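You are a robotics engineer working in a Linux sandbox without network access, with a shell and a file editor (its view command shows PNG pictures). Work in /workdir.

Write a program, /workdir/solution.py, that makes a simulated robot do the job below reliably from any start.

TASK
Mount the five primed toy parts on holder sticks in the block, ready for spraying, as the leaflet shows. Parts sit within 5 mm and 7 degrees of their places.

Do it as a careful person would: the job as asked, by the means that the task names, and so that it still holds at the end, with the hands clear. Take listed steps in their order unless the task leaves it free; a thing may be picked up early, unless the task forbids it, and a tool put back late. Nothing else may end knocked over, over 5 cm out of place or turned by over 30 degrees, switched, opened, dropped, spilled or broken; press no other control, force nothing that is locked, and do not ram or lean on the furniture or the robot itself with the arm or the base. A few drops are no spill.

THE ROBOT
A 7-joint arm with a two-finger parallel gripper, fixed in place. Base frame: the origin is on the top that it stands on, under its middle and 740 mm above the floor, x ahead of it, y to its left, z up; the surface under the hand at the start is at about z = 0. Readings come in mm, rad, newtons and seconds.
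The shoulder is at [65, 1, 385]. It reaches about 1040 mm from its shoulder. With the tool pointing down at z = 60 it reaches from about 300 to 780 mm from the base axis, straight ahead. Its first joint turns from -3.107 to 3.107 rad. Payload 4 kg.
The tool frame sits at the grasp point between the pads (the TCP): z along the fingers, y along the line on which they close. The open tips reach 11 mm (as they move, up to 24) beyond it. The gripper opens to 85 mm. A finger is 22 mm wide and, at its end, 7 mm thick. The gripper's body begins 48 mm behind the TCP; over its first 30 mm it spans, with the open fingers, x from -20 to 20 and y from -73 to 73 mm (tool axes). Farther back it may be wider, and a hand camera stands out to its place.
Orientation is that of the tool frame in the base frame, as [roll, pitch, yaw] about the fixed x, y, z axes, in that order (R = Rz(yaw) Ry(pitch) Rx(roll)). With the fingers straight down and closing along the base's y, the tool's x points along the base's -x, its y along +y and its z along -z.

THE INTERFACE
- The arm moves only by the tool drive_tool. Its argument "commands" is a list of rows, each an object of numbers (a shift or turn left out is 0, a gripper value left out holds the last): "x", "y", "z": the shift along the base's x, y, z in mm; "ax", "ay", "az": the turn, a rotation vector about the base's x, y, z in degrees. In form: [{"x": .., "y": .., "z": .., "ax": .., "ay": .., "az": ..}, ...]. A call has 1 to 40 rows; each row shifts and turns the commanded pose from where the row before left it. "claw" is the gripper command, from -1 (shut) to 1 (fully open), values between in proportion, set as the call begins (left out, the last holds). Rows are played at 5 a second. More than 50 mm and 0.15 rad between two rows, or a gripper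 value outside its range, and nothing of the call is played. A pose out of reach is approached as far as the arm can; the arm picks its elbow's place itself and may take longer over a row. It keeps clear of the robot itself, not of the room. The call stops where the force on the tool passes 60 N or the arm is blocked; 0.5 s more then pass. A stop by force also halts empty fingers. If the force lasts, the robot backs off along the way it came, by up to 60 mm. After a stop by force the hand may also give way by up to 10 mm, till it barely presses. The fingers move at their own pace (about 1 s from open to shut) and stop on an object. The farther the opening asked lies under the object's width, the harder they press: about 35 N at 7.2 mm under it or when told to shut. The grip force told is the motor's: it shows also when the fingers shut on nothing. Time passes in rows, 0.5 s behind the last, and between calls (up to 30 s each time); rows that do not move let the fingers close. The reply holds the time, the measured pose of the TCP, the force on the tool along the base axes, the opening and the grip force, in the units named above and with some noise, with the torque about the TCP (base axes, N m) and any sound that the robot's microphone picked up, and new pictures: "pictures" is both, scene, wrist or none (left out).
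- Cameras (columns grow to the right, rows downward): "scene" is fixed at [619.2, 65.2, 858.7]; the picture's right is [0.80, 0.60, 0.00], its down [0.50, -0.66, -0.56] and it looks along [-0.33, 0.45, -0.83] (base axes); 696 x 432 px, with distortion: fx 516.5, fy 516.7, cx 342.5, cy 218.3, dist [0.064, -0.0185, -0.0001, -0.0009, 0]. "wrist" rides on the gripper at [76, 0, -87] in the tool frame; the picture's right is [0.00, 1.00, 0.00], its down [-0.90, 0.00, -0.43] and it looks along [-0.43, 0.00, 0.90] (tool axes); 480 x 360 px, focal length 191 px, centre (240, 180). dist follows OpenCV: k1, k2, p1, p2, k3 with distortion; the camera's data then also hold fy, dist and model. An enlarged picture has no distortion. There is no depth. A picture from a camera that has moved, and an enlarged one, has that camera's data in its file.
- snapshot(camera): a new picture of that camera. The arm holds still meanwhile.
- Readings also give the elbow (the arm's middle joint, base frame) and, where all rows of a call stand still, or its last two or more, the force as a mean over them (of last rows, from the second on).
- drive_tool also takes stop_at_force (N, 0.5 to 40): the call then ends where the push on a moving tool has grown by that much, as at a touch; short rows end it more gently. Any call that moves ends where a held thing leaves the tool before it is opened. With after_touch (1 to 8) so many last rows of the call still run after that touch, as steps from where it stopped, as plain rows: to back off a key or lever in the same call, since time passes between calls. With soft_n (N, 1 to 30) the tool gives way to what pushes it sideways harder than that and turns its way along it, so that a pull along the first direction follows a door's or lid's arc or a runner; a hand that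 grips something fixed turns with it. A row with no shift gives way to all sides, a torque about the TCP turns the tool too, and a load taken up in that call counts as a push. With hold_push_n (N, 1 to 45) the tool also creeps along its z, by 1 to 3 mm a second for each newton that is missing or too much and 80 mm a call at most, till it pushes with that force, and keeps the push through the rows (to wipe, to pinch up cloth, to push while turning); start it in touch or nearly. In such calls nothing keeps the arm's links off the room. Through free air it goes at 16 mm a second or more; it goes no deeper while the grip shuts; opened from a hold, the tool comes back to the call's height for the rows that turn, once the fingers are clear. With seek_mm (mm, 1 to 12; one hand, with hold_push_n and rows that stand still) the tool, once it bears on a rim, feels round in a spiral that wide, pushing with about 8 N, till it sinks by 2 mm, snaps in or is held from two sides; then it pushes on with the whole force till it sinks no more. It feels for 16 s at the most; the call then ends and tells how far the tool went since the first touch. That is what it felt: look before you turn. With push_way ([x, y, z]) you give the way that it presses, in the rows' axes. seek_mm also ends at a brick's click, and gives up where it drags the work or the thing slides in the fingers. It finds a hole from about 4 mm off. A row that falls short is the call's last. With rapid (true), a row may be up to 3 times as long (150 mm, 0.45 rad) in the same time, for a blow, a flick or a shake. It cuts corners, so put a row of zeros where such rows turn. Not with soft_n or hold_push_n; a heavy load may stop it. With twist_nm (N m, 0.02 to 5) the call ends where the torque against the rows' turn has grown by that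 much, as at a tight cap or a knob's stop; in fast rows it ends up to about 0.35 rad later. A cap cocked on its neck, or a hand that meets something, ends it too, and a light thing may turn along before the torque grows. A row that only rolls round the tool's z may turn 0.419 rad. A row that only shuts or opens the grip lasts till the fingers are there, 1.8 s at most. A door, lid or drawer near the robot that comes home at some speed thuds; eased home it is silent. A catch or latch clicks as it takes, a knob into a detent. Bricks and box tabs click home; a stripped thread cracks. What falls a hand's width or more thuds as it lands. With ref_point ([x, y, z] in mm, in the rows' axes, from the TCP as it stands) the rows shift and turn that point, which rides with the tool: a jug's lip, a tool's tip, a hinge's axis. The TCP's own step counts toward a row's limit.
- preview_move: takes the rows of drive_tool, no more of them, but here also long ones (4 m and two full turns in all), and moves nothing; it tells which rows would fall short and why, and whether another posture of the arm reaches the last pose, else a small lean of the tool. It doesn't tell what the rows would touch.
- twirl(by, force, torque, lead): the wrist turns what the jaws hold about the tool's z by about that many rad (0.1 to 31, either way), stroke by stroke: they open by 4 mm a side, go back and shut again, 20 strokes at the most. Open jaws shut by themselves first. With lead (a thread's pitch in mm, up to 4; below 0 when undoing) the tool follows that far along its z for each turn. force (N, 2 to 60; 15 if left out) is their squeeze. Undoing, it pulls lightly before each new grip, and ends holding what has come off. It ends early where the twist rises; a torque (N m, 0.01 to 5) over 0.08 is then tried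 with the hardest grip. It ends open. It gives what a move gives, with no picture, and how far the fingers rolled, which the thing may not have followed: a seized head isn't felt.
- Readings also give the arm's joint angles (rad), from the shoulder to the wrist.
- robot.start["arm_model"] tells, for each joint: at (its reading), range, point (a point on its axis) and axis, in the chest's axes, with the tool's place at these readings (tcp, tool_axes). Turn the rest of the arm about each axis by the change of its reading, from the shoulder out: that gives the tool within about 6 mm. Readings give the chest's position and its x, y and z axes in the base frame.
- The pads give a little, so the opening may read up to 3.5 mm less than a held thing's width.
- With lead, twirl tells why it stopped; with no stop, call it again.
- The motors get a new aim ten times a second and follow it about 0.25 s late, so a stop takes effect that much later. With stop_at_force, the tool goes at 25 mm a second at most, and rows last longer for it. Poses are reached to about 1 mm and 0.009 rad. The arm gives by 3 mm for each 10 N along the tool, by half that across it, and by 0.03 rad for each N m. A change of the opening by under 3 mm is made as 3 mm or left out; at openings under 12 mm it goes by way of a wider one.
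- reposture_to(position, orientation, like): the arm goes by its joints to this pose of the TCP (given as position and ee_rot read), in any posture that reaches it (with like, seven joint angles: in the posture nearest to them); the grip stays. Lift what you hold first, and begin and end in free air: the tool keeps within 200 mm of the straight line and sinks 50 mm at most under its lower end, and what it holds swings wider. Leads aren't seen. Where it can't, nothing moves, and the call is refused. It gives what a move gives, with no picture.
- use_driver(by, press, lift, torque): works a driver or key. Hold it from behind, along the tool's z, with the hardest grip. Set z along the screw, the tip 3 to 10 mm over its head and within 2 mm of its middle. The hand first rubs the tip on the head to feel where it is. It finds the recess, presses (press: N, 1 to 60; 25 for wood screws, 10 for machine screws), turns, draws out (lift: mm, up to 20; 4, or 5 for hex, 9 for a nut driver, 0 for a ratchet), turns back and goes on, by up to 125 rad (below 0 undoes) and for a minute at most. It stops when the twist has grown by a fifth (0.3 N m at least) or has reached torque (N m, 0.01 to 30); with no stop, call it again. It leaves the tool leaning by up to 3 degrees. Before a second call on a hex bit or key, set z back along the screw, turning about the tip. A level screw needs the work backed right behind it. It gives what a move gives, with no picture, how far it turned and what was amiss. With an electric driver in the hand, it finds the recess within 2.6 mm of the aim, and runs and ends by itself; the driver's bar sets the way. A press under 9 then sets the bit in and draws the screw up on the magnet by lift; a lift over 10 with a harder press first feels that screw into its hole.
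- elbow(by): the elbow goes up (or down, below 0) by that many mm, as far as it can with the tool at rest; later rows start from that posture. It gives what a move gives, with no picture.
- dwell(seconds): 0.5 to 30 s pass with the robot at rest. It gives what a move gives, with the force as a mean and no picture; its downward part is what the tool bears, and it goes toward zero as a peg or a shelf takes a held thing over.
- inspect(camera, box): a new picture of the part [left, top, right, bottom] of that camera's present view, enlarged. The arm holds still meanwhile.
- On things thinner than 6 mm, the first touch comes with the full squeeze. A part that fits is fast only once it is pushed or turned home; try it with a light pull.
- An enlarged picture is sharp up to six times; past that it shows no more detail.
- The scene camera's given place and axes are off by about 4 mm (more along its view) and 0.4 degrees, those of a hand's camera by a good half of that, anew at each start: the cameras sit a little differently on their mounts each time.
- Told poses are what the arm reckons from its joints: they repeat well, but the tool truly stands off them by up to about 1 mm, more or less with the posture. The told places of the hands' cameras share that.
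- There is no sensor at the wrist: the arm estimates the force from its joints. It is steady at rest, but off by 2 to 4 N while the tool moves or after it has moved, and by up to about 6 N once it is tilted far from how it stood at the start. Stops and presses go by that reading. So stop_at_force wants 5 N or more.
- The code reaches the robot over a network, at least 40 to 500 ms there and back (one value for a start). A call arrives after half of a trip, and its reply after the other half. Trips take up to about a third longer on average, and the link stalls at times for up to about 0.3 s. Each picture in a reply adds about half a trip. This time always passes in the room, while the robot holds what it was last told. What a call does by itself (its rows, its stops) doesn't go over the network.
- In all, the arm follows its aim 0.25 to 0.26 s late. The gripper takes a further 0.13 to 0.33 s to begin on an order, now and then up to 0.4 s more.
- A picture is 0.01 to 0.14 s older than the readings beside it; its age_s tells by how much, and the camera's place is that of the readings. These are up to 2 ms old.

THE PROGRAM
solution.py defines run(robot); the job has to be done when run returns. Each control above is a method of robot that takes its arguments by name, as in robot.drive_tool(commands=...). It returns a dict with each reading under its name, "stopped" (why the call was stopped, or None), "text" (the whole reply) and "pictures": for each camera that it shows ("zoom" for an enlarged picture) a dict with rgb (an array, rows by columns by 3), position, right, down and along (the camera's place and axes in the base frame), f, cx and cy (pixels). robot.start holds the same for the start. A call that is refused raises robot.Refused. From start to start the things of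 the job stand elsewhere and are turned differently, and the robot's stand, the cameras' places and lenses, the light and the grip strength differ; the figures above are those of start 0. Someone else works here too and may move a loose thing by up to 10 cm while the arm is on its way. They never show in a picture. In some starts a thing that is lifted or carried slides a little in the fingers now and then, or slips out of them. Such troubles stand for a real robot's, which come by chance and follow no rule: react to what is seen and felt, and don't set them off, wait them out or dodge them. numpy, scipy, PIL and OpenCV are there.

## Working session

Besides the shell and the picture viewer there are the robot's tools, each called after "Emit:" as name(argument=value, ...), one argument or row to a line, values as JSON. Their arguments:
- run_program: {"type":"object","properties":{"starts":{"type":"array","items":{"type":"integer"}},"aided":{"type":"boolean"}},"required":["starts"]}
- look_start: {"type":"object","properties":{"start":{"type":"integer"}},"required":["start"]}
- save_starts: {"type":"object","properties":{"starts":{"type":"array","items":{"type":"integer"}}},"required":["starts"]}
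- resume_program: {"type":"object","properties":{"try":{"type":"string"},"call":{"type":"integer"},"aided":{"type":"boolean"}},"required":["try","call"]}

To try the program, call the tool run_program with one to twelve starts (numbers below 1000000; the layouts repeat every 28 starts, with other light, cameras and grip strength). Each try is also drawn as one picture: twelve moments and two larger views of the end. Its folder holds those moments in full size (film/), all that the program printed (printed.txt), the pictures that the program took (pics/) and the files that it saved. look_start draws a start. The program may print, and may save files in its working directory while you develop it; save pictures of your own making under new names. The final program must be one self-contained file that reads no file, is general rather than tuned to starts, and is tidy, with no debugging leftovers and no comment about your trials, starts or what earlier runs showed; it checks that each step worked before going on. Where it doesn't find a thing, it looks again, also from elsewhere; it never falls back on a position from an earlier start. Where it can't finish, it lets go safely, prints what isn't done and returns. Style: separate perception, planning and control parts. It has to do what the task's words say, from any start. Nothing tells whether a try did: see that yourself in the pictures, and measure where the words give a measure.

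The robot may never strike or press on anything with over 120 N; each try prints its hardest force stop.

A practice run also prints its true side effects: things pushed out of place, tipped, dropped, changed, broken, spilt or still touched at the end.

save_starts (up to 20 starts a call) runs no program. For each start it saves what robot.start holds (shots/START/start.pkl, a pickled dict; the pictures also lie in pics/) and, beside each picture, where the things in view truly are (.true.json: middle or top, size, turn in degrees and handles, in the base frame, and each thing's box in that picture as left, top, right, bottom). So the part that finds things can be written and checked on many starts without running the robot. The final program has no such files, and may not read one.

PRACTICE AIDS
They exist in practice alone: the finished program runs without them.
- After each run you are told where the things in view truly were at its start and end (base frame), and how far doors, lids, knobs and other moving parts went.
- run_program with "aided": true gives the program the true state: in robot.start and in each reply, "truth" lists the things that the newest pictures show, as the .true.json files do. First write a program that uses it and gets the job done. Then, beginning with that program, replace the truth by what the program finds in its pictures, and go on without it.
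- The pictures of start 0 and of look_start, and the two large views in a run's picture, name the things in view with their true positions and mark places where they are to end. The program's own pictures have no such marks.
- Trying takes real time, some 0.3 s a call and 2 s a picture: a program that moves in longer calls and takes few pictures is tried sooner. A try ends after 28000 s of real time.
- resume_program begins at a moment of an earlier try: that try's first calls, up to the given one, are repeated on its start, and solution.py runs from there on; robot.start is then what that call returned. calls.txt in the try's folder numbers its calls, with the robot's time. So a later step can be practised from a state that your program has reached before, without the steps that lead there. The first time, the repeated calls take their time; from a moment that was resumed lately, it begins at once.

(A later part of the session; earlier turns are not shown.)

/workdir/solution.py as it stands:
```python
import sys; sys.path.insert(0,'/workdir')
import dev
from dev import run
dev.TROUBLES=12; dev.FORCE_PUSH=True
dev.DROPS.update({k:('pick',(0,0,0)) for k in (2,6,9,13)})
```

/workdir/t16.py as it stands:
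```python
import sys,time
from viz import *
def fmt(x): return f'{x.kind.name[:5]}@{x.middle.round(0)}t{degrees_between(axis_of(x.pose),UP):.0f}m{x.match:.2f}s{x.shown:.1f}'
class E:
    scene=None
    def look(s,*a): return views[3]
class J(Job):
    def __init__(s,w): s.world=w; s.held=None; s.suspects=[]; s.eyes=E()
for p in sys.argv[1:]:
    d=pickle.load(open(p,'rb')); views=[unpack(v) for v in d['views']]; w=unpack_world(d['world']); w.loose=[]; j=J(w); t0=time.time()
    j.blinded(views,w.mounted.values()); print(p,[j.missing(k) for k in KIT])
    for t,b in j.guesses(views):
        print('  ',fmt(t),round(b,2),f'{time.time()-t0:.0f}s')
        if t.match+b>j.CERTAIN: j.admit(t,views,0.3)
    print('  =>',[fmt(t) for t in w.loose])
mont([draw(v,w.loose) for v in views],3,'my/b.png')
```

```bash
cd /workdir; sed -n 251,530p src/5_job.py; cat dev.py
```

```text
            block = find_block(views, world.board, world.block)
        if block.match < 0.6 * self.SEEN:
            raise Trouble("the block isn't in sight")
        world.block = block

    def admit(self, thing, views, least):
        """Enters a find as a loose thing, if it matches well enough, has its room, and the kit has one left for it."""
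        if (thing.match > least and self.missing(thing.kind) and not overlaps(thing, self.in_sight())
                and (thing.kind in PARTS or not views or is_stick_coloured(thing, views, self.world.board))):
            self.world.loose.append(thing)

    def guesses(self, views):
        """Guesses at things, each with a bonus on its match, for as long as such things are missing."""
        world = self.world
        for cork in cork_spots(views, world, self.in_sight()):
            if self.missing(*STICKS):
                yield from identify_stick(cork, views, world, self.in_sight())
        for middle in round_spots(views, world, self.in_sight()) if self.missing(*PARTS) else []:
            kinds = [kind for kind in PARTS if self.missing(kind)]
            if kinds:
                close = self.blinded([self.eyes.look(self.eyes.scene, middle[None], 45)], world.mounted.values()) + views
                yield identify_part(middle, close, world, kinds, whiteness(middle, views, world.board), self.in_sight()), 0

    def check_seats(self):
        """Looks at each seat that has been filled. What is hidden there keeps its entry."""
        world, capped = self.world, set()
        expected = {key: Thing(key[0], pose_of(world.seat(*key))) for key in self.mountings}
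        world.mounted = {key: expected[key] for key in world.mounted}
        views = self.look_at(np.vstack([on_axis(thing, (25, thing.kind.length)) for thing in expected.values()]), 30)
        for key in sorted(expected, key=lambda key: key[0] in STICKS):
            kind, hole = key
            if key in capped:
                world.mounted[key] = expected[key]
                continue
            found = follow(expected[key], views, self.in_sight())
            if found.shown < 0.3:
                is_there = key in world.mounted
            else:
                is_there = found.match > (self.FAINT if world.mounted.pop(key, None) else self.CLEAR)
                if is_there:
                    self.book(found, hole)
            if is_there:
                capped.add((HOLDER[kind], hole))

    def book(self, thing, hole):
        """Enters a thing that was seen at a seat as mounted, or as loose if it has to be mounted anew."""
        key = thing.kind, hole
        limits = self.WELL_SEATED if thing.kind in PARTS and self.mountings[key] < 3 else self.SEATED
        if is_near(thing, Thing(thing.kind, pose_of(self.world.seat(*key))), *limits):
            self.world.mounted[key] = thing
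        else:
            print(f"A {thing.kind.name} sits askew.")
            self.world.loose.append(thing)

    def check_surroundings(self):
        """Raises trouble if something has been moved since it was last seen."""
        views = self.blinded([self.eyes.look(self.eyes.wrist), self.eyes.look(self.eyes.scene, self.world.board.solid.rim_points(700))])
        others = self.in_sight()
        gone = [thing for thing in self.world.loose + [self.world.block] if has_gone(thing, views, others)]
        if gone and self.false_alarms < 2:
            self.false_alarms += 1
            raise Trouble(f"a {gone[0].kind.name} isn't where it was")

    # Handling

    def fetch(self, grasp):
        """Picks a thing up, unless a closer look calls for a new plan."""
        world, arm = self.world, self.arm
        planned, stance, kind = grasp.thing, grasp.stance, grasp.thing.kind
        arm.open_to(grasp.opening)
        self.travel(stance)
        self.check_surroundings()
        views, others = self.look_at(planned.balls()[:, :3], 30), [t for t in world.things if t is not planned]
        thing = follow(planned, views, others)
        if kind in STICKS and abs(axis_of(thing.pose)[2]) < 0.5:
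            thing = resloped(thing, views, world, others)
        if kind in PARTS and thing.middle[2] < world.floor_at(thing.middle) + 30:
            thing = identify_part(thing.middle + axis_of(thing.pose), views, world, [kind], others=others)
        if thing.match < self.FAINT:
            self.planner.shunned.append(stance.pose)
            self.suspects.append(planned)
            raise Trouble(f"the {kind.name} isn't where it was")
        world.loose[world.loose.index(planned)] = thing
        if not is_near(thing, planned, 5, 10):
            return
        change = pose_of(thing.middle, aligning(axis_of(planned.pose), axis_of(thing.pose))) @ pose_of(-planned.middle)
        target = change @ stance.pose
        way_back = place_of(stance.hover) - place_of(stance.pose)
        self.check_move(arm.glide(shifted(target, way_back * 0.7)))
        arrived = arm.glide(target, pace=5, stop_at_force=12) and arm.settle(target)
        if arrived:
            in_hand = inverse(arm.pose) @ thing.pose
            arm.open_to(0)
        if not arrived or not -5 < arm.opening - kind.width < (2 if kind in STICKS else 8):
            self.planner.shunned.append(stance.pose)
            opening = arm.opening
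            self.suspects += [thing] * (opening < 3)
            arm.open_to(max(grasp.opening, opening + 6))
            arm.glide(shifted(arm.pose, way_back))
            raise Trouble(f"the grip on the {kind.name} failed at an opening of {opening:.0f} mm")
        world.loose.remove(thing)
        self.held, self.deliveries = Thing(kind, in_hand), 0
        self.check_move(arm.glide(shifted(arm.pose, UP * 12), pace=6))
        self.check_move(arm.glide(shifted(arm.pose, self.planner.lift_off(world, self.held, arm.angles, way_back))))
        self.measure_held(self.look_at(self.carried_thing().balls()[:, :3], 45))

    def nudge(self, push):
        """Pushes a thing along with the shut fingers, as far as it goes easily."""
        arm = self.arm
        arm.open_to(0)
        self.travel(push.stance)
        self.check_surroundings()
        if arm.glide(push.stance.pose, pace=5, stop_at_force=12):
            arm.glide(shifted(push.stance.pose, push.shift), pace=2, stop_at_force=8)
            arm.glide(shifted(arm.pose, -3 * unit(push.shift)))
        self.rise_to(push.stance.hover[2, 3])

    def measure_held(self, views):
        """Finds the held thing anew. The hand camera alone, which sees it end on, isn't trusted with a big change."""
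        expected = self.carried_thing()
        thing = find_held(expected, self.arm.pose, views)
        self.in_doubt = is_refuted(thing, views) or not (is_near(thing, expected, 8, 10) or is_borne_out(thing, views[1:], self.SEEN))
        if thing.match > self.SEEN and not self.in_doubt:
            self.held.pose = inverse(self.arm.pose) @ thing.pose

    def examine_held(self):
        """Shows the held thing to the scene camera, to settle how it lies in the fingers."""
        stance = self.planner.showing(self.world, self.held, self.arm.angles)
        self.travel(stance)
        self.planner.shunned.append(stance.pose)
        self.measure_held(self.look_at(self.carried_thing().balls()[:, :3], 60))

    def deliver(self):
        """Mounts the held thing, or sets it down for a better grip. Returns whether all places are still known."""
        self.deliveries += 1
        if self.in_doubt and self.deliveries <= 4:
            self.examine_held()
        hole, stance = self.planner.delivery(self.world, self.held, self.arm.angles, self.is_due and self.deliveries <= 3)
        if hole is None:
            self.set_down(stance)
        else:
            self.mount(hole, stance)
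        return hole is not None

    def aimed(self, place, axis=UP):
        """The tool pose nearest to the present one that puts the held thing's foot at a place."""
        thing = self.carried_thing().pose
        return pose_of(place, aligning(axis_of(thing), axis)) @ shifted(self.arm.pose, -place_of(thing))

    def set_down(self, stance):
        self.travel(stance)
        goal = stance.pose @ self.held.pose
        self.check_surroundings()
        self.measure_held(self.look_at(self.carried_thing().balls()[:, :3], 30))
        if self.in_doubt and self.deliveries < 4:
            return
        target = self.aimed(place_of(goal), axis_of(goal))
        self.check_move(self.arm.glide(shifted(target, UP * 30)))
        self.arm.glide(target, pace=4, stop_at_force=12)
        self.check_grip()
        self.world.loose.append(self.carried_thing())
        self.let_go()

    def sight_seat(self, hole):
        """Measures the held thing and its seat in the same pictures. Returns the middle of the hole's or cork's top."""
        world, kind, arm = self.world, self.held.kind, self.arm
        key = HOLDER[kind], hole
        holder = Thing(key[0], world.mounted[key].pose) if kind in PARTS else None
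        mouth = world.seat(kind, hole) + UP * (CORK_LENGTH if holder else HOLE_DEPTH)
        spots = np.vstack([self.carried_thing().balls()[:, :3], mouth, world.seat(*key) + UP * HOLE_DEPTH])
        views = self.look_at(spots, 45)
        views[1].camera = Camera("scene", self.eyes.scene.pose)
        self.measure_held(views)
        thing, block = self.carried_thing(), Thing(BLOCK, world.block.pose)
        plays = {thing: held_play(arm.pose), block: Play((2, 2, 0.7), (0.1, 0.1, 0.5)), views[1].camera: Play((1, 1, 1), (0, 0, 0))}
        others = [t for k, t in world.mounted.items() if k != key] + world.loose + [thing]
        if holder:
            plays[holder] = Play((1.5, 1.5, 0.7), (1, 1, 0))
            others.append(holder)
        fit(plays, views, (3, 2, 1, 0.7), others)
        seat = holder if holder and holder.shown > 0.2 else block
        if seat.shown > 0.2 and seat.match < self.FAINT:
            raise Trouble(f"the seat of the {kind.name} isn't where it was")
        self.held.pose = inverse(arm.pose) @ thing.pose
        if block.match >= self.FAINT:
            world.block = block
        if holder:
            world.mounted[key] = holder
            return carried(holder.pose, [UP * holder.kind.length])[0]
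        return world.seat(kind, hole) + UP * HOLE_DEPTH

    def mount(self, hole, stance):
        """Brings the held thing onto its seat and lets go, unless it has slid so far that a new plan is needed."""
        world, kind, arm = self.world, self.held.kind, self.arm
        planned = self.held.pose
        gap = max((stance.pose @ planned)[2, 3] - world.seat(kind, hole)[2], 0) + 0.5

        def plan_holds():
            slid, turned = map(np.linalg.norm, pose_error(planned, self.held.pose))
            seated = self.aimed(world.seat(kind, hole) + UP * gap)
            room = min(Space(world).hand_room(seated, open_width(kind), kind.width))
            return not self.in_doubt and slid < 20 and turned < 0.3 and room > 0

        self.travel(stance)
        self.check_surroundings()
        mouth = self.sight_seat(hole)
        for probe in self.PROBES[:1 + 2 * self.deliveries]:
            if plan_holds():
                self.check_move(arm.glide(self.aimed(mouth + UP * 8)))
                mouth = self.sight_seat(hole)
            if not plan_holds():
                self.rise_to(stance.hover[2, 3])
                return
            across = unit(arm.pose[:3, 1] * [1, 1, 0])
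            self.check_move(arm.settle(self.aimed(mouth + UP * 3 + np.dot(probe, [np.cross(UP, across), across]))))
            start = arm.pose
            if self.push_home(mouth, world.seat(kind, hole) + UP * gap) and self.looks_seated(hole, gap):
                return self.leave_mounted(hole)
            self.rise_to(start[2, 3] + 5)
        self.planner.shunned.append(stance.pose)
        self.in_doubt = True
        self.rise_to(stance.hover[2, 3])
        raise Trouble(f"the {kind.name} doesn't go onto its seat")

    def push_home(self, mouth, seat):
        """Lowers the held thing straight from over the mouth, then onto its seat. Returns whether it got there."""
        def over(point):
            return self.carried_thing().pose[2, 3] - point[2]

        arm = self.arm
        if arm.glide(shifted(arm.pose, -UP * (over(mouth) + 8)), pace=2, stop_at_force=16) and over(mouth) < -4.5:
            arm.glide(self.aimed(seat), pace=4, stop_at_force=30)
        self.check_grip()
        return over(seat) < 3

    def looks_seated(self, hole, gap):
        """Whether the pictures leave the held thing on its seat, and don't show it pushed aside in the fingers."""
        views = self.look_at(self.carried_thing().balls()[:, :3], 30)
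        thing = find_held(self.carried_thing(), self.arm.pose, views)
        off = place_of(thing.pose) - self.world.seat(thing.kind, hole)
        return (np.linalg.norm(off[:2]) < 4 and off[2] < gap + 6 and degrees_between(axis_of(thing.pose), UP) < 8
                and not is_refuted(thing, views))

    def leave_mounted(self, hole):
        """Lets go of a seated thing and checks that it stays in its place."""
        world, kind = self.world, self.held.kind
        if kind in PARTS:
            self.right_holder(hole)
        placed = Thing(kind, pose_of(world.seat(kind, hole)))
        self.mountings[kind, hole] += 1
        self.false_alarms = 0
        world.mounted[kind, hole] = placed
        self.let_go()
        thing = follow(placed, self.look_at(placed.balls()[:, :3], 30), world.things)
        if thing.match < self.FAINT:
            raise Trouble(f"the {kind.name} isn't seen on its seat")
        del world.mounted[kind, hole]
        self.book(thing, hole)

    def right_holder(self, hole):
        """A leaning stick has its foot at the wall of its hole: tilting it the other way brings the foot back."""
        holder = self.world.mounted[HOLDER[self.held.kind], hole]
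        lean = axis_of(holder.pose) * [1, 1, 0]
        if np.linalg.norm(lean) > 0.018:
            upright = self.arm.pose
            self.arm.glide(shifted(upright, -unit(lean) * 0.018 * holder.kind.length), pace=1)
            self.arm.glide(upright, pace=1)
        self.check_grip()


def run(robot):
    Job(robot).run()
"""Development wrapper: logs what the job does and keeps every view with the fits made on it."""
import sys,time,pickle,traceback; sys.path.insert(0,'/workdir')
import sol, viz
from viz import *
TROUBLES=6; RESUME=None; LOG=None; T0=time.time()
def log(*a):
    print(f'{time.time()-T0:5.0f}',*a,file=LOG,flush=True)
def fmt(x):
    if isinstance(x,Thing): return f'{x.kind.name[:5]}@{x.middle.round(1)}t{degrees_between(axis_of(x.pose),UP):.1f}m{x.match:.2f}s{x.shown:.1f}'
    return str(x)
STATE={'n':0,'depth':0,'job':None}
def save(tag,views,things,others=()):
    ims=[]
    for v in views[:6]:
        im=draw(v,things,balls=()); ims.append(cv2.resize(im,(int(im.shape[1]*360/im.shape[0]),360),interpolation=cv2.INTER_AREA))
    STATE['n']+=1; name=f'o{STATE["n"]:03d}_{tag}'; mont(ims,min(len(ims),3),name+'.jpg'); return name
def wrap_fn(name,views_at):
    f=getattr(sol,name)
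    def g(*a,**k):
        r=f(*a,**k); vs=a[views_at]
        extra=''
        if name in('find_held','follow'): extra='moved '+str((r.middle-a[0].middle).round(1))+f' {degrees_between(axis_of(r.pose),axis_of(a[0].pose)):.1f}deg per view '+str(np.round([match_of(r,[v]) for v in vs],2).tolist())
        tag=save(name,vs,[r]); log('   ',name,fmt(r),extra,tag)
        if name in('find_block','find_leaflet'): pickle.dump(dict(views=[pack(v) for v in vs],board=a[1].pose),open(tag+'.pkl','wb'))
        if name=='find_held': pickle.dump(dict(kind=a[0].kind.name,pose=a[0].pose,tool=a[1],views=[pack(v) for v in vs]),open(tag+'.pkl','wb'))
        return r
    setattr(sol,name,g)
for n,i in (('find_board',0),('find_block',0),('find_leaflet',0),('identify_part',1),('follow',1),('find_held',2)): wrap_fn(n,i)
_is=sol.identify_stick
def is_(cork,views,world,others):
    r=_is(cork,views,world,others); log('    stick',cork.round(0),fmt(r[0][0]),fmt(r[1][0]),f'bonus {r[0][1]:.2f}'); return r
sol.identify_stick=is_
_rf=Job.refind_slabs
def rf_(self,views):
    b0=self.world.board; _rf(self,views); STATE['n']+=1; STATE['views']=views
    log('  board',(self.world.board.middle-b0.middle).round(1),f'{self.world.board.match:.2f}',f'o{STATE["n"]:03d}_stock.pkl')
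    pickle.dump(dict(views=[pack(v) for v in views],world=pack_world(self.world)),open(f'o{STATE["n"]:03d}_stock.pkl','wb'))
Job.refind_slabs=rf_
_fit=sol.fit
def fit_(plays,views,reaches,others=()):
    before={b:b.pose.copy() for b in plays}; _fit(plays,views,reaches,others)
    if len(plays)>1:
        th=[b for b in plays if isinstance(b,Thing)]
        log('    joint',' | '.join((fmt(b) if b in th else b.name)+' d'+str((place_of(b.pose)-place_of(before[b])).round(1))+f'{np.degrees(np.linalg.norm(pose_error(b.pose,before[b])[1])):.1f}' for b in plays),save('joint',views,th))
sol.fit=fit_
_gone=sol.has_gone
def gone_(thing,views,others):
    r=_gone(thing,views,others); looks=[match_of(thing,[v],others,slack=1.5) for v in views]
    if r or (max(l[1] for l in looks)>.75 and max(l[0] for l in looks)<.35): log('    gone?',r,fmt(thing),np.round(looks,2).tolist(),save('gone',views,[thing]))
    return r
sol.has_gone=gone_
def wrap_m(cls,name,after=None):
    f=getattr(cls,name)
    def g(self,*a,**k):
        if not after: log(name,*[fmt(x) if isinstance(x,Thing) else getattr(x,'name',x if isinstance(x,(int,float)) else '') for x in a])
        r=f(self,*a,**k)
        if after: after(self,r,*a,**k)
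        return r
    setattr(cls,name,g)
for n in ('survey','get_bearings','mount','set_down','wind_up','examine_held'): wrap_m(Job,n)
wrap_m(Job,'measure_held',lambda s,r,v:s.in_doubt and log('  DOUBT'))
FORCE_EXAMINE=False; SEEN_KINDS=set()
def force(s,r,g):
    kind=g.thing.kind
    if FORCE_EXAMINE and s.held and kind not in SEEN_KINDS: SEEN_KINDS.add(kind); s.in_doubt=True
wrap_m(Job,'fetch',force)
wrap_m(Job,'take_stock',lambda s,r,again:log('  stock',[fmt(t) for t in s.world.loose],[(k[0].name[:5],k[1]) for k in s.world.mounted],save('found',STATE['views'],s.world.things)))
_fetch=Job.fetch
def fetch_(s,g):
    log('fetch',fmt(g.thing),'open',g.opening,'due',s.is_due,'held',place_of(g.held.pose).round(0),axis_of(g.held.pose).round(2)); return _fetch(s,g)
Job.fetch=fetch_
wrap_m(Job,'nudge',lambda s,r,p:log('NUDGE',place_of(p.stance.pose).round(0),axis_of(p.stance.pose).round(2),p.shift.round(0)))
wrap_m(Arm,'settle',lambda s,r,t:r or log('  UNSETTLED',pose_error(s.pose,t),s.force,s.angles))
wrap_m(Job,'travel',lambda s,r,st:log(f'  travel cost {st.cost:.1f} tilt {degrees_between(axis_of(st.pose),-UP):.0f}',s.arm.angles))
wrap_m(Job,'push_home',lambda s,r,mouth,seat:log('  push',r,'foot-seat',(place_of(s.carried_thing().pose)-seat).round(1),'F',STATE['last'].get('force')))
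wrap_m(Job,'book',lambda s,r,t,hole:log('  book',t.kind.name,hole,(t.kind,hole) in s.world.mounted,(t.middle-s.world.seat(t.kind,hole)-UP*t.kind.waist).round(1),f'{degrees_between(axis_of(t.pose),UP):.1f}'))
DROPS={}; TRIP=[0]
def inject(name,where):
    f=getattr(Job,name)
    def g(self,*a,**k):
        d=DROPS.get(TRIP[0])
        if where=='pick': TRIP[0]+=1; r=f(self,*a,**k); d=DROPS.get(TRIP[0])
        if d and d[0]==where and self.held:
            del DROPS[TRIP[0]]; log('INJECT DROP',d); STATE['dropped']=self.held.kind
            to=np.array(d[1],float)@(self.world.block.pose[:3,:3].T if where=='seat' else np.eye(3))
            self.arm.glide(shifted(self.arm.pose,to))
            if len(d)>2: self.arm.glide(turned_about(self.arm.pose,place_of(self.arm.pose),self.arm.pose[:3,1]*d[2]))
            self.arm.open_to(open_width(self.held.kind)); self.arm.open_to(0); self.check_grip()
        return r if where=='pick' else f(self,*a,**k)
    setattr(Job,name,g)
inject('fetch','pick'); inject('sight_seat','seat')
FORCE_PUSH=False
_cg=Planner.choose_grasp
def cg_(s,w,things,near,may_mount=True,tight=False):
    if FORCE_PUSH and STATE.get('dropped') and len(things)<=1 and things and things[0].kind is STATE['dropped']: return None
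    if FORCE_PUSH and STATE.get('dropped') and not may_mount: return None
    return _cg(s,w,things,near,may_mount,tight)
Planner.choose_grasp=cg_
wrap_m(Job,'nudge',lambda s,r,p:STATE.pop('dropped',None))
_sab=sol.sticks_at_block
def sab_(kind,views,world,others):
    r=_sab(kind,views,world,others); log('    at_block',[fmt(t) for t in r[:3]],save('at_block',views,r[:3])); return r
sol.sticks_at_block=sab_
class Spy:
    def __init__(s,r): s.r=r; s.start=r.start; s.Refused=r.Refused; s.n=0
    def __getattr__(s,name):
        f=getattr(s.r,name)
        def g(**k):
            s.n+=1
            try: r=f(**k)
            except s.r.Refused as e: log(f'   #{s.n} REFUSED',name,str(e)[:200]); raise
            if 'position' in r:
                STATE['last']=r
                keys=('time_s','position','ee_rot','force','ft_torque','opening','grasp_force','joint angles','elbow','chest','joints allow')
                extra=[l for l in r['text'].split('\n') if l and not l.startswith(keys)] if name!='snapshot' else []
                extra=[l for l in extra if not l.startswith(('mean force','stopped in','stops so far'))]
                if r['stopped'] or 'claw' in k or extra or max(map(abs,r['force']))>9: log(f'   #{s.n} {name} t{r["time_s"]:.0f}',r['position'],'open',r['opening'],'F',r['force'],(r['stopped'] or '')[:70],' '.join(l for l in extra if not l.startswith(('mean force','stopped in')))[:200])
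            return r
        return g
def run(robot):
    global LOG,T0
    LOG=open('log.txt','w'); T0=time.time(); said=[]
    def say(*a): log('PRINT',*a); said.append(' '.join(map(str,a)))
    sol.print=say; Job.MOST_TROUBLES=TROUBLES
    try:
        spy=Spy(robot)
        if RESUME:
            now=spy.start; spy.start=pickle.load(open(f'/workdir/shots/{RESUME[0]}/start.pkl','rb')); j=Job(spy); j.arm.read(now)
            d=pickle.load(open('/workdir/runs/'+RESUME[1],'rb')); j.world=unpack_world(d['world']); j.calibrated=True
            j.eyes.wrist.pose,j.eyes.scene.pose=d['views'][0]['cam'][1],d['views'][1]['cam'][1]
            for k in j.world.mounted: j.mountings[k]=1
            j.run()
        else: sol.run(spy)
    except Exception: log(traceback.format_exc()); print(traceback.format_exc()[-600:])
    print('; '.join(s for s in said if not s.startswith('Mounted')),f'[{time.time()-T0:.0f}s]')
```

```bash
cd /workdir; cp sol.py solution.py; time OMP_NUM_THREADS=1 python3 t16.py runs/030_start10/o007_stock.pkl runs/028_start4/o076_stock.pkl runs/028_start4/o045_stock.pkl runs/030_start9/o209_stock.pkl 2>&1 | cut -c1-400 | tail -40
```

```text
   short@[385. 184.  23.]t89m0.44s4.0 0.15 2s
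   long @[482. 182.  23.]t88m0.32s3.7 -0.21 3s
   short@[482. 182.  25.]t90m0.46s3.6 0.21 3s
   long @[529. 143.  22.]t90m0.40s3.3 0.21 9s
   short@[529. 142.  21.]t85m0.38s3.0 -0.21 9s
   long @[336. 147.  24.]t89m0.43s3.8 0.18 11s
   short@[336. 147.  22.]t86m0.40s3.7 -0.18 11s
   long @[433. 144.  25.]t90m0.46s3.5 0.21 14s
   short@[432. 145.  21.]t84m0.40s3.3 -0.21 14s
   head@[548. 616.  28.]t0m0.67s4.8 0 17s
   body@[524. 402.  29.]t0m0.65s4.4 0 21s
   body@[417. 500.  29.]t0m0.62s5.0 0 24s
   head@[301. 515.  29.]t20m0.56s5.0 0 29s
   head@[479. 709.  28.]t0m0.40s2.0 0 31s
  => ['short@[385. 184.  23.]t89m0.44s4.0', 'short@[482. 182.  25.]t90m0.46s3.6', 'long @[529. 143.  22.]t90m0.40s3.3', 'long @[336. 147.  24.]t89m0.43s3.8', 'long @[433. 144.  25.]t90m0.46s3.5', 'head@[548. 616.  28.]t0m0.67s4.8', 'body@[524. 402.  29.]t0m0.65s4.4', 'body@[417. 500.  29.]t0m0.62s5.0', 'head@[301. 515.  29.]t20m0.56s5.0']
runs/028_start4/o076_stock.pkl [0, 1, 2, 3]
   long @[360. 240.  19.]t84m0.40s3.2 -0.04 2s
   short@[360. 240.  18.]t84m0.45s4.0 0.04 2s
   head@[368. 422.  28.]t13m0.61s4.8 0 11s
   body@[469. 475.  29.]t0m0.67s5.0 0 15s
   head@[373. 677.  28.]t15m0.67s3.6 0 22s
   body@[284. 514.  29.]t0m0.59s5.0 0 27s
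   head@[256. 612.  28.]t18m0.54s4.2 0 33s
  => ['head@[368. 422.  28.]t13m0.61s4.8', 'body@[469. 475.  29.]t0m0.67s5.0', 'head@[373. 677.  28.]t15m0.67s3.6', 'body@[284. 514.  29.]t0m0.59s5.0', 'head@[256. 612.  28.]t18m0.54s4.2']
runs/028_start4/o045_stock.pkl [1, 2, 2, 3]
   long @[336. 200.  24.]t89m0.37s3.9 -0.14 2s
   short@[336. 200.  24.]t89m0.44s4.0 0.14 2s
   long @[373. 244.  20.]t86m0.46s3.0 -0.11 4s
   short@[373. 244.  20.]t85m0.49s3.8 0.11 4s
   long @[419. 155.  19.]t87m0.44s3.7 0.12 5s
   short@[420. 155.  20.]t87m0.43s3.7 -0.12 5s
   head@[368. 421.  29.]t8m0.57s5.3 0 13s
   head@[372. 678.  28.]t15m0.66s3.6 0 19s
   body@[283. 514.  29.]t0m0.59s5.0 0 23s
   body@[469. 475.  29.]t0m0.68s5.0 0 27s
   head@[256. 612.  29.]t13m0.54s4.1 0 33s
  => ['short@[336. 200.  24.]t89m0.44s4.0', 'short@[373. 244.  20.]t85m0.49s3.8', 'long @[419. 155.  19.]t87m0.44s3.7', 'head@[368. 421.  29.]t8m0.57s5.3', 'head@[372. 678.  28.]t15m0.66s3.6', 'body@[283. 514.  29.]t0m0.59s5.0', 'body@[469. 475.  29.]t0m0.68s5.0', 'head@[256. 612.  29.]t13m0.54s4.1']
runs/030_start9/o209_stock.pkl [0, 0, 0, 1]
   head@[313. 689.  33.]t131m0.64s1.5 0 9s
  => ['head@[313. 689.  33.]t131m0.64s1.5']
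real	1m47.291s
user	1m47.023s
sys	0m0.148s
```

```bash
cd /workdir; time OMP_NUM_THREADS=1 timeout 550 python3 toff.py 11 14 3 2>&1 | cut -c1-250 | tail -50
```

```text
11 27s y0>0 <2,49,190> L2:1.0+0.9(35/55) y-96>-36 <2,47,190> L1:0.7+0.8(40/50) y96>36 <2,47,190> L0:1.0+0.7(45/45) y-48>-28 <3,34,140> S1:2.1+1.4(30/60) y48>28 <2,28,140> S0:2.3+1.1(30/60) y-82>-42 <2,45,190> B1:0.4+0.8(30/30) y114>34 <3,28,210> B0:0
14 25s y-0>-0 <2,48,190> L2:1.0+0.9(35/55) y-96>-36 <3,67,190> L1:0.7+0.7(40/50) y96>36 <5,51,206> L0:1.0+1.9(15/75) y-49>-29 <2,46,134> S1:1.5+1.6(40/50) y47>27 <3,27,196> S0:1.2+1.5(45/45) y129>129 <3,127,240> B1:0.6+0.3(10/10) y-107>-27 <2,30,240>
3 50s y96>36 <4,125,200> L0:1.4+2.0(15/75) y0>0 <5,82,190> L1:2.9+2.2(10/80) y-96>-36 <5,54,190> L2:5.2+2.7(9/85) y48>28 <3,56,140> S0:3.1+4.4(20/70) y-48>-28 <2,23,190> S1:5.2+5.6(22/75) y50>30 <2,69,240> B0:0.8+0.9(20/20) y-164>-164 <4,154,205> B1:
real	1m46.593s
user	1m46.208s
sys	0m0.434s
```

```bash
cd /workdir; cat > solution.py <<'E'
import sys; sys.path.insert(0,'/workdir')
import dev
from dev import run
dev.TROUBLES=12
E
```

```text
(no output)
```

Emit:
run_program(
  starts=[11,14,17,18],
)

```text
start 11: the program ran to its end; ended at 791 s after 546 calls; force stops 0; side effects: none; picture: runs/031_start11/film.png
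truly, at the start (base frame, mm): stick block middle [408.0, 385.0, 32.0], turned 89.0 degrees; long holder stick middle [534.0, 173.0, 25.0], turned 179.0 degrees; long holder stick middle [438.0, 175.0, 25.0], turned 179.0 degrees; long holder stick middle [342.0, 176.0, 25.0], turned 179.0 degrees; short holder stick middle [486.0, 193.0, 25.0], turned 179.0 degrees; short holder stick middle [390.0, 194.0, 25.0], turned 179.0 degrees; primed toy head middle [449.0, 579.0, 34.0], turned -2.0 degrees; primed toy head middle [443.0, 680.0, 34.0], turned 127.0 degrees; primed toy head middle [521.0, 602.0, 34.0], turned 167.0 degrees; primed toy body middle [525.0, 459.0, 37.0], turned -56.0 degrees; primed toy body middle [332.0, 610.0, 37.0], turned 9.0 degrees; spraying stand leaflet middle [141.0, 476.0, 133.0], turned 95.0 degrees; work board middle [438.0, 385.0, 12.0], turned 89.0 degrees
truly, at the end (base frame, mm): stick block middle [407.0, 385.0, 32.0], turned 88.0 degrees; long holder stick middle [387.0, 456.0, 87.0], turned -36.0 degrees; long holder stick middle [385.0, 385.0, 87.0], turned -36.0 degrees; long holder stick middle [382.0, 315.0, 87.0], turned -35.0 degrees; short holder stick middle [430.0, 419.0, 68.0], turned -46.0 degrees; short holder stick middle [428.0, 349.0, 68.0], turned -24.0 degrees; primed toy head middle [387.0, 456.0, 152.0], turned 19.0 degrees; primed toy head middle [382.0, 316.0, 152.0], turned -3.0 degrees; primed toy head middle [386.0, 383.0, 152.0], turned -162.0 degrees; primed toy body middle [430.0, 419.0, 117.0], turned -66.0 degrees; primed toy body middle [428.0, 349.0, 117.0], turned 78.0 degrees; work board middle [438.0, 385.0, 12.0], turned 89.0 degrees; spraying stand leaflet middle [141.0, 476.0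, 133.0], turned 95.0 degrees
Trouble: a long stick isn't where it was; Trouble: the short stick has left the fingers; Trouble: the short stick doesn't go onto its seat; All five parts are mounted. [862s]

start 14: the program ran to its end; ended at 589 s after 441 calls; force stops 0; side effects: none; picture: runs/031_start14/film.png
truly, at the start (base frame, mm): stick block middle [366.0, 466.0, 32.0], turned 89.0 degrees; long holder stick middle [491.0, 253.0, 25.0], turned 179.0 degrees; long holder stick middle [395.0, 255.0, 25.0], turned 179.0 degrees; long holder stick middle [299.0, 257.0, 25.0], turned 179.0 degrees; short holder stick middle [444.0, 273.0, 25.0], turned 179.0 degrees; short holder stick middle [348.0, 275.0, 25.0], turned 179.0 degrees; primed toy head middle [484.0, 501.0, 34.0], turned -1.0 degrees; primed toy head middle [331.0, 745.0, 34.0], turned -168.0 degrees; primed toy head middle [414.0, 621.0, 34.0], turned -137.0 degrees; primed toy body middle [509.0, 638.0, 37.0], turned 95.0 degrees; primed toy body middle [272.0, 584.0, 37.0], turned -10.0 degrees; spraying stand leaflet middle [102.0, 457.0, 133.0], turned 82.0 degrees
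truly, at the end (base frame, mm): stick block middle [366.0, 466.0, 32.0], turned 89.0 degrees; long holder stick middle [344.0, 466.0, 87.0], turned -65.0 degrees; long holder stick middle [346.0, 537.0, 87.0], turned -34.0 degrees; long holder stick middle [343.0, 396.0, 87.0], turned -40.0 degrees; short holder stick middle [388.0, 430.0, 68.0], turned -47.0 degrees; short holder stick middle [389.0, 500.0, 68.0], turned -46.0 degrees; primed toy head middle [346.0, 536.0, 152.0], turned -11.0 degrees; primed toy head middle [343.0, 397.0, 152.0], turned -168.0 degrees; primed toy head middle [343.0, 464.0, 152.0], turned -157.0 degrees; primed toy body middle [388.0, 430.0, 117.0], turned 144.0 degrees; primed toy body middle [389.0, 500.0, 117.0], turned -30.0 degrees; work board middle [396.0, 465.0, 12.0], turned 89.0 degrees; spraying stand leaflet middle [102.0, 457.0, 133.0], turned 82.0 degrees
Trouble: the grip on the long stick failed at an opening of 26 mm; All five parts are mounted. [697s]

start 17: the program ran to its end; ended at 599 s after 420 calls; force stops 0; side effects: none; picture: runs/031_start17/film.png
truly, at the start (base frame, mm): stick block middle [365.0, 406.0, 32.0], turned 87.0 degrees; long holder stick middle [485.0, 190.0, 25.0], turned 177.0 degrees; long holder stick middle [389.0, 194.0, 25.0], turned 177.0 degrees; long holder stick middle [293.0, 199.0, 25.0], turned 177.0 degrees; short holder stick middle [438.0, 211.0, 25.0], turned 177.0 degrees; short holder stick middle [342.0, 216.0, 25.0], turned 177.0 degrees; primed toy head middle [511.0, 455.0, 34.0], turned -131.0 degrees; primed toy head middle [334.0, 692.0, 34.0], turned 87.0 degrees; primed toy head middle [488.0, 546.0, 34.0], turned -7.0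 degrees; primed toy body middle [272.0, 524.0, 37.0], turned 174.0 degrees; primed toy body middle [298.0, 579.0, 37.0], turned 84.0 degrees; spraying stand leaflet middle [98.0, 451.0, 133.0], turned 93.0 degrees; work board middle [395.0, 404.0, 12.0], turned 87.0 degrees
truly, at the end (base frame, mm): stick block middle [365.0, 406.0, 32.0], turned 87.0 degrees; long holder stick middle [342.0, 406.0, 87.0], turned -54.0 degrees; long holder stick middle [346.0, 477.0, 87.0], turned -124.0 degrees; long holder stick middle [339.0, 337.0, 87.0], turned -64.0 degrees; short holder stick middle [388.0, 440.0, 68.0], turned -4.0 degrees; short holder stick middle [385.0, 370.0, 68.0], turned -4.0 degrees; primed toy head middle [346.0, 478.0, 152.0], turned -121.0 degrees; primed toy head middle [339.0, 336.0, 152.0], turned 98.0 degrees; primed toy head middle [343.0, 406.0, 152.0], turned 4.0 degrees; primed toy body middle [385.0, 370.0, 117.0], turned 65.0 degrees; primed toy body middle [389.0, 440.0, 117.0], turned 53.0 degrees; work board middle [395.0, 404.0, 12.0], turned 87.0 degrees; spraying stand leaflet middle [98.0, 451.0, 133.0], turned 93.0 degrees
All five parts are mounted. [674s]

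start 18: the program ran to its end; ended at 671 s after 473 calls; force stops 0; side effects: none; picture: runs/031_start18/film.png
truly, at the start (base frame, mm): stick block middle [503.0, 369.0, 32.0], turned -102.0 degrees; long holder stick middle [540.0, 103.0, 25.0], turned 180.0 degrees; long holder stick middle [444.0, 103.0, 25.0], turned 180.0 degrees; long holder stick middle [348.0, 103.0, 25.0], turned 180.0 degrees; short holder stick middle [492.0, 122.0, 25.0], turned 180.0 degrees; short holder stick middle [396.0, 122.0, 25.0], turned 180.0 degrees; primed toy head middle [310.0, 374.0, 34.0], turned -121.0 degrees; primed toy head middle [446.0, 571.0, 34.0], turned -68.0 degrees; primed toy head middle [519.0, 533.0, 34.0], turned 104.0 degrees; primed toy body middle [349.0, 562.0, 37.0], turned -153.0 degrees; primed toy body middle [393.0, 420.0, 37.0], turned 119.0 degrees; work board middle [440.0, 313.0, 12.0], turned 90.0 degrees; spraying stand leaflet middle [132.0, 374.0, 133.0], turned 89.0 degrees
truly, at the end (base frame, mm): stick block middle [503.0, 368.0, 32.0], turned -101.0 degrees; long holder stick middle [524.0, 364.0, 87.0], turned -146.0 degrees; long holder stick middle [511.0, 295.0, 87.0], turned -166.0 degrees; long holder stick middle [537.0, 433.0, 87.0], turned -145.0 degrees; short holder stick middle [488.0, 407.0, 68.0], turned -154.0 degrees; short holder stick middle [474.0, 338.0, 68.0], turned -154.0 degrees; primed toy head middle [537.0, 433.0, 152.0], turned -171.0 degrees; primed toy head middle [525.0, 364.0, 152.0], turned -37.0 degrees; primed toy head middle [511.0, 296.0, 152.0], turned 95.0 degrees; primed toy body middle [475.0, 339.0, 117.0], turned 178.0 degrees; primed toy body middle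 [487.0, 407.0, 117.0], turned 159.0 degrees; work board middle [440.0, 313.0, 12.0], turned 90.0 degrees; spraying stand leaflet middle [132.0, 374.0, 133.0], turned 89.0 degrees
A head sits askew.; All five parts are mounted. [755s]
```

```bash
cd /workdir; grep -nE "fetch|PRINT|NUDGE|set_down|push False|stopped|DOUBT|UNSET|gone\? True" runs/031_start11/log.txt | cut -c1-220; echo; grep -nE "PRINT|NUDGE|set_down|push False|stopped|DOUBT|UNSET|gone\? True" runs/031_start14/log.txt runs/031_start17/log.txt runs/031_start18/log.txt | cut -c1-300
```

```text
29:  150 fetch long @[533.8 158.7  24.5]t87.3m0.38s3.9 open 26.0 due True held [58.  0. 56.] [-0.84  0.   -0.54]
46:  197 fetch long @[341.8 163.3  25.4]t88.4m0.40s3.9 open 26.0 due True held [43.  0. 65.] [-0.69 -0.   -0.73]
49:  203     gone? True long @[341.8 163.3  25.4]t88.4m0.40s3.9 [[0.09, 0.86], [0.16, 0.79]] o022_gone
50:  203 PRINT Trouble: a long stick isn't where it was
68:  216 fetch long @[437.6 161.   25.1]t88.4m0.37s4.0 open 26.0 due True held [59.  0. 54.] [-0.85  0.   -0.52]
85:  270 fetch long @[340.6 109.7  25.9]t88.7m0.39s3.0 open 26.0 due True held [48.  0. 69.] [-0.69 -0.   -0.72]
102:  323 fetch short@[486.4 197.9  24.2]t86.5m0.38s4.0 open 26.0 due True held [35. -0. 37.] [-0.88 -0.   -0.48]
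119:  375 fetch short@[390.6 200.7  25.2]t86.6m0.39s4.0 open 26.0 due True held [31.  0. 38.] [-0.83  0.   -0.55]
126:  399    #214 reposture_to t384 [470.4, 121.1, 139.8] open 0.0 F [-1.2, -0.5, 0.2] the held thing left the tool; the commanded pose is now the measured o stopped: the held thing left the tool; the commanded pose is n
127:  399 PRINT Trouble: the short stick has left the fingers
147:  416 fetch short@[488.  121.4  21.5]t84.5m0.34s4.0 open 26.0 due True held [40.  0. 39.] [-0.9  -0.   -0.43]
169:  498   push False foot-seat [-1.3  2.1 24.8] F [0.9, -1.4, 15.5]
170:  501 PRINT Trouble: the short stick doesn't go onto its seat
206:  570 fetch body@[526.5 459.5  29.9]t0.2m0.60s4.0 open 53.875 due True held [ 0. -0. 25.] [-0.  0. -1.]
224:  617 fetch body@[333.3 610.9  29.1]t0.8m0.66s4.0 open 53.875 due True held [ 0.  0. 26.] [-0.01  0.   -1.  ]
242:  663 fetch head@[449.9 580.1  27.8]t0.6m0.62s4.0 open 58.0 due True held [-3. -0. 27.] [ 0.17  0.01 -0.99]
260:  709 fetch head@[444.3 680.7  28.7]t0.4m0.63s3.0 open 58.0 due True held [-5.  0. 27.] [ 0.34  0.   -0.94]
265:  716 fetch head@[522.6 602.7  28.2]t0.6m0.65s4.0 open 58.0 due True held [-5. -0. 28.] [ 0.33  0.   -0.94]
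279:  761    #467 drive_tool t698 [378.1, 395.0, 173.5] open 44.1 F [-0.4, -0.7, -0.8] stopped in row 7: the force on the tool changed by as much as was aske 
280:  761   push False foot-seat [ 1.2  2.  19.6] F [-0.4, -0.7, -0.8]
294:  801 fetch head@[443.5 679.4  27.7]t10.0m0.49s1.8 open 58.0 due True held [ 8.  1. 27.] [-0.48 -0.09 -0.87]
299:  807 fetch head@[443.8 680.6  27.6]t0.0m0.79s2.0 open 58.0 due True held [ 5. -0. 28.] [-0.34  0.   -0.94]
333:  862 PRINT All five parts are mounted.

runs/031_start14/log.txt:3:    0    #1 drive_tool t1 [35.2, 458.9, 345.1] open 85.1 F [1.2, -1.1, 0.5] stopped in row 2: the arm was blocked (arm near the robot's body); the 
runs/031_start14/log.txt:35:  180   UNSETTLED (array([-0.9 ,  0.59, -1.26]), array([-0., -0., -0.])) 11.410083259994206 [ 0.11  1.04 -0.05  1.88  1.75 -0.56 -0.41]
runs/031_start14/log.txt:37:  184 PRINT Trouble: the grip on the long stick failed at an opening of 26 mm
runs/031_start14/log.txt:247:  697 PRINT All five parts are mounted.
runs/031_start17/log.txt:221:  674 PRINT All five parts are mounted.
runs/031_start18/log.txt:175:  600   DOUBT
runs/031_start18/log.txt:221:  702 PRINT A head sits askew.
runs/031_start18/log.txt:259:  755 PRINT All five parts are mounted.
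```

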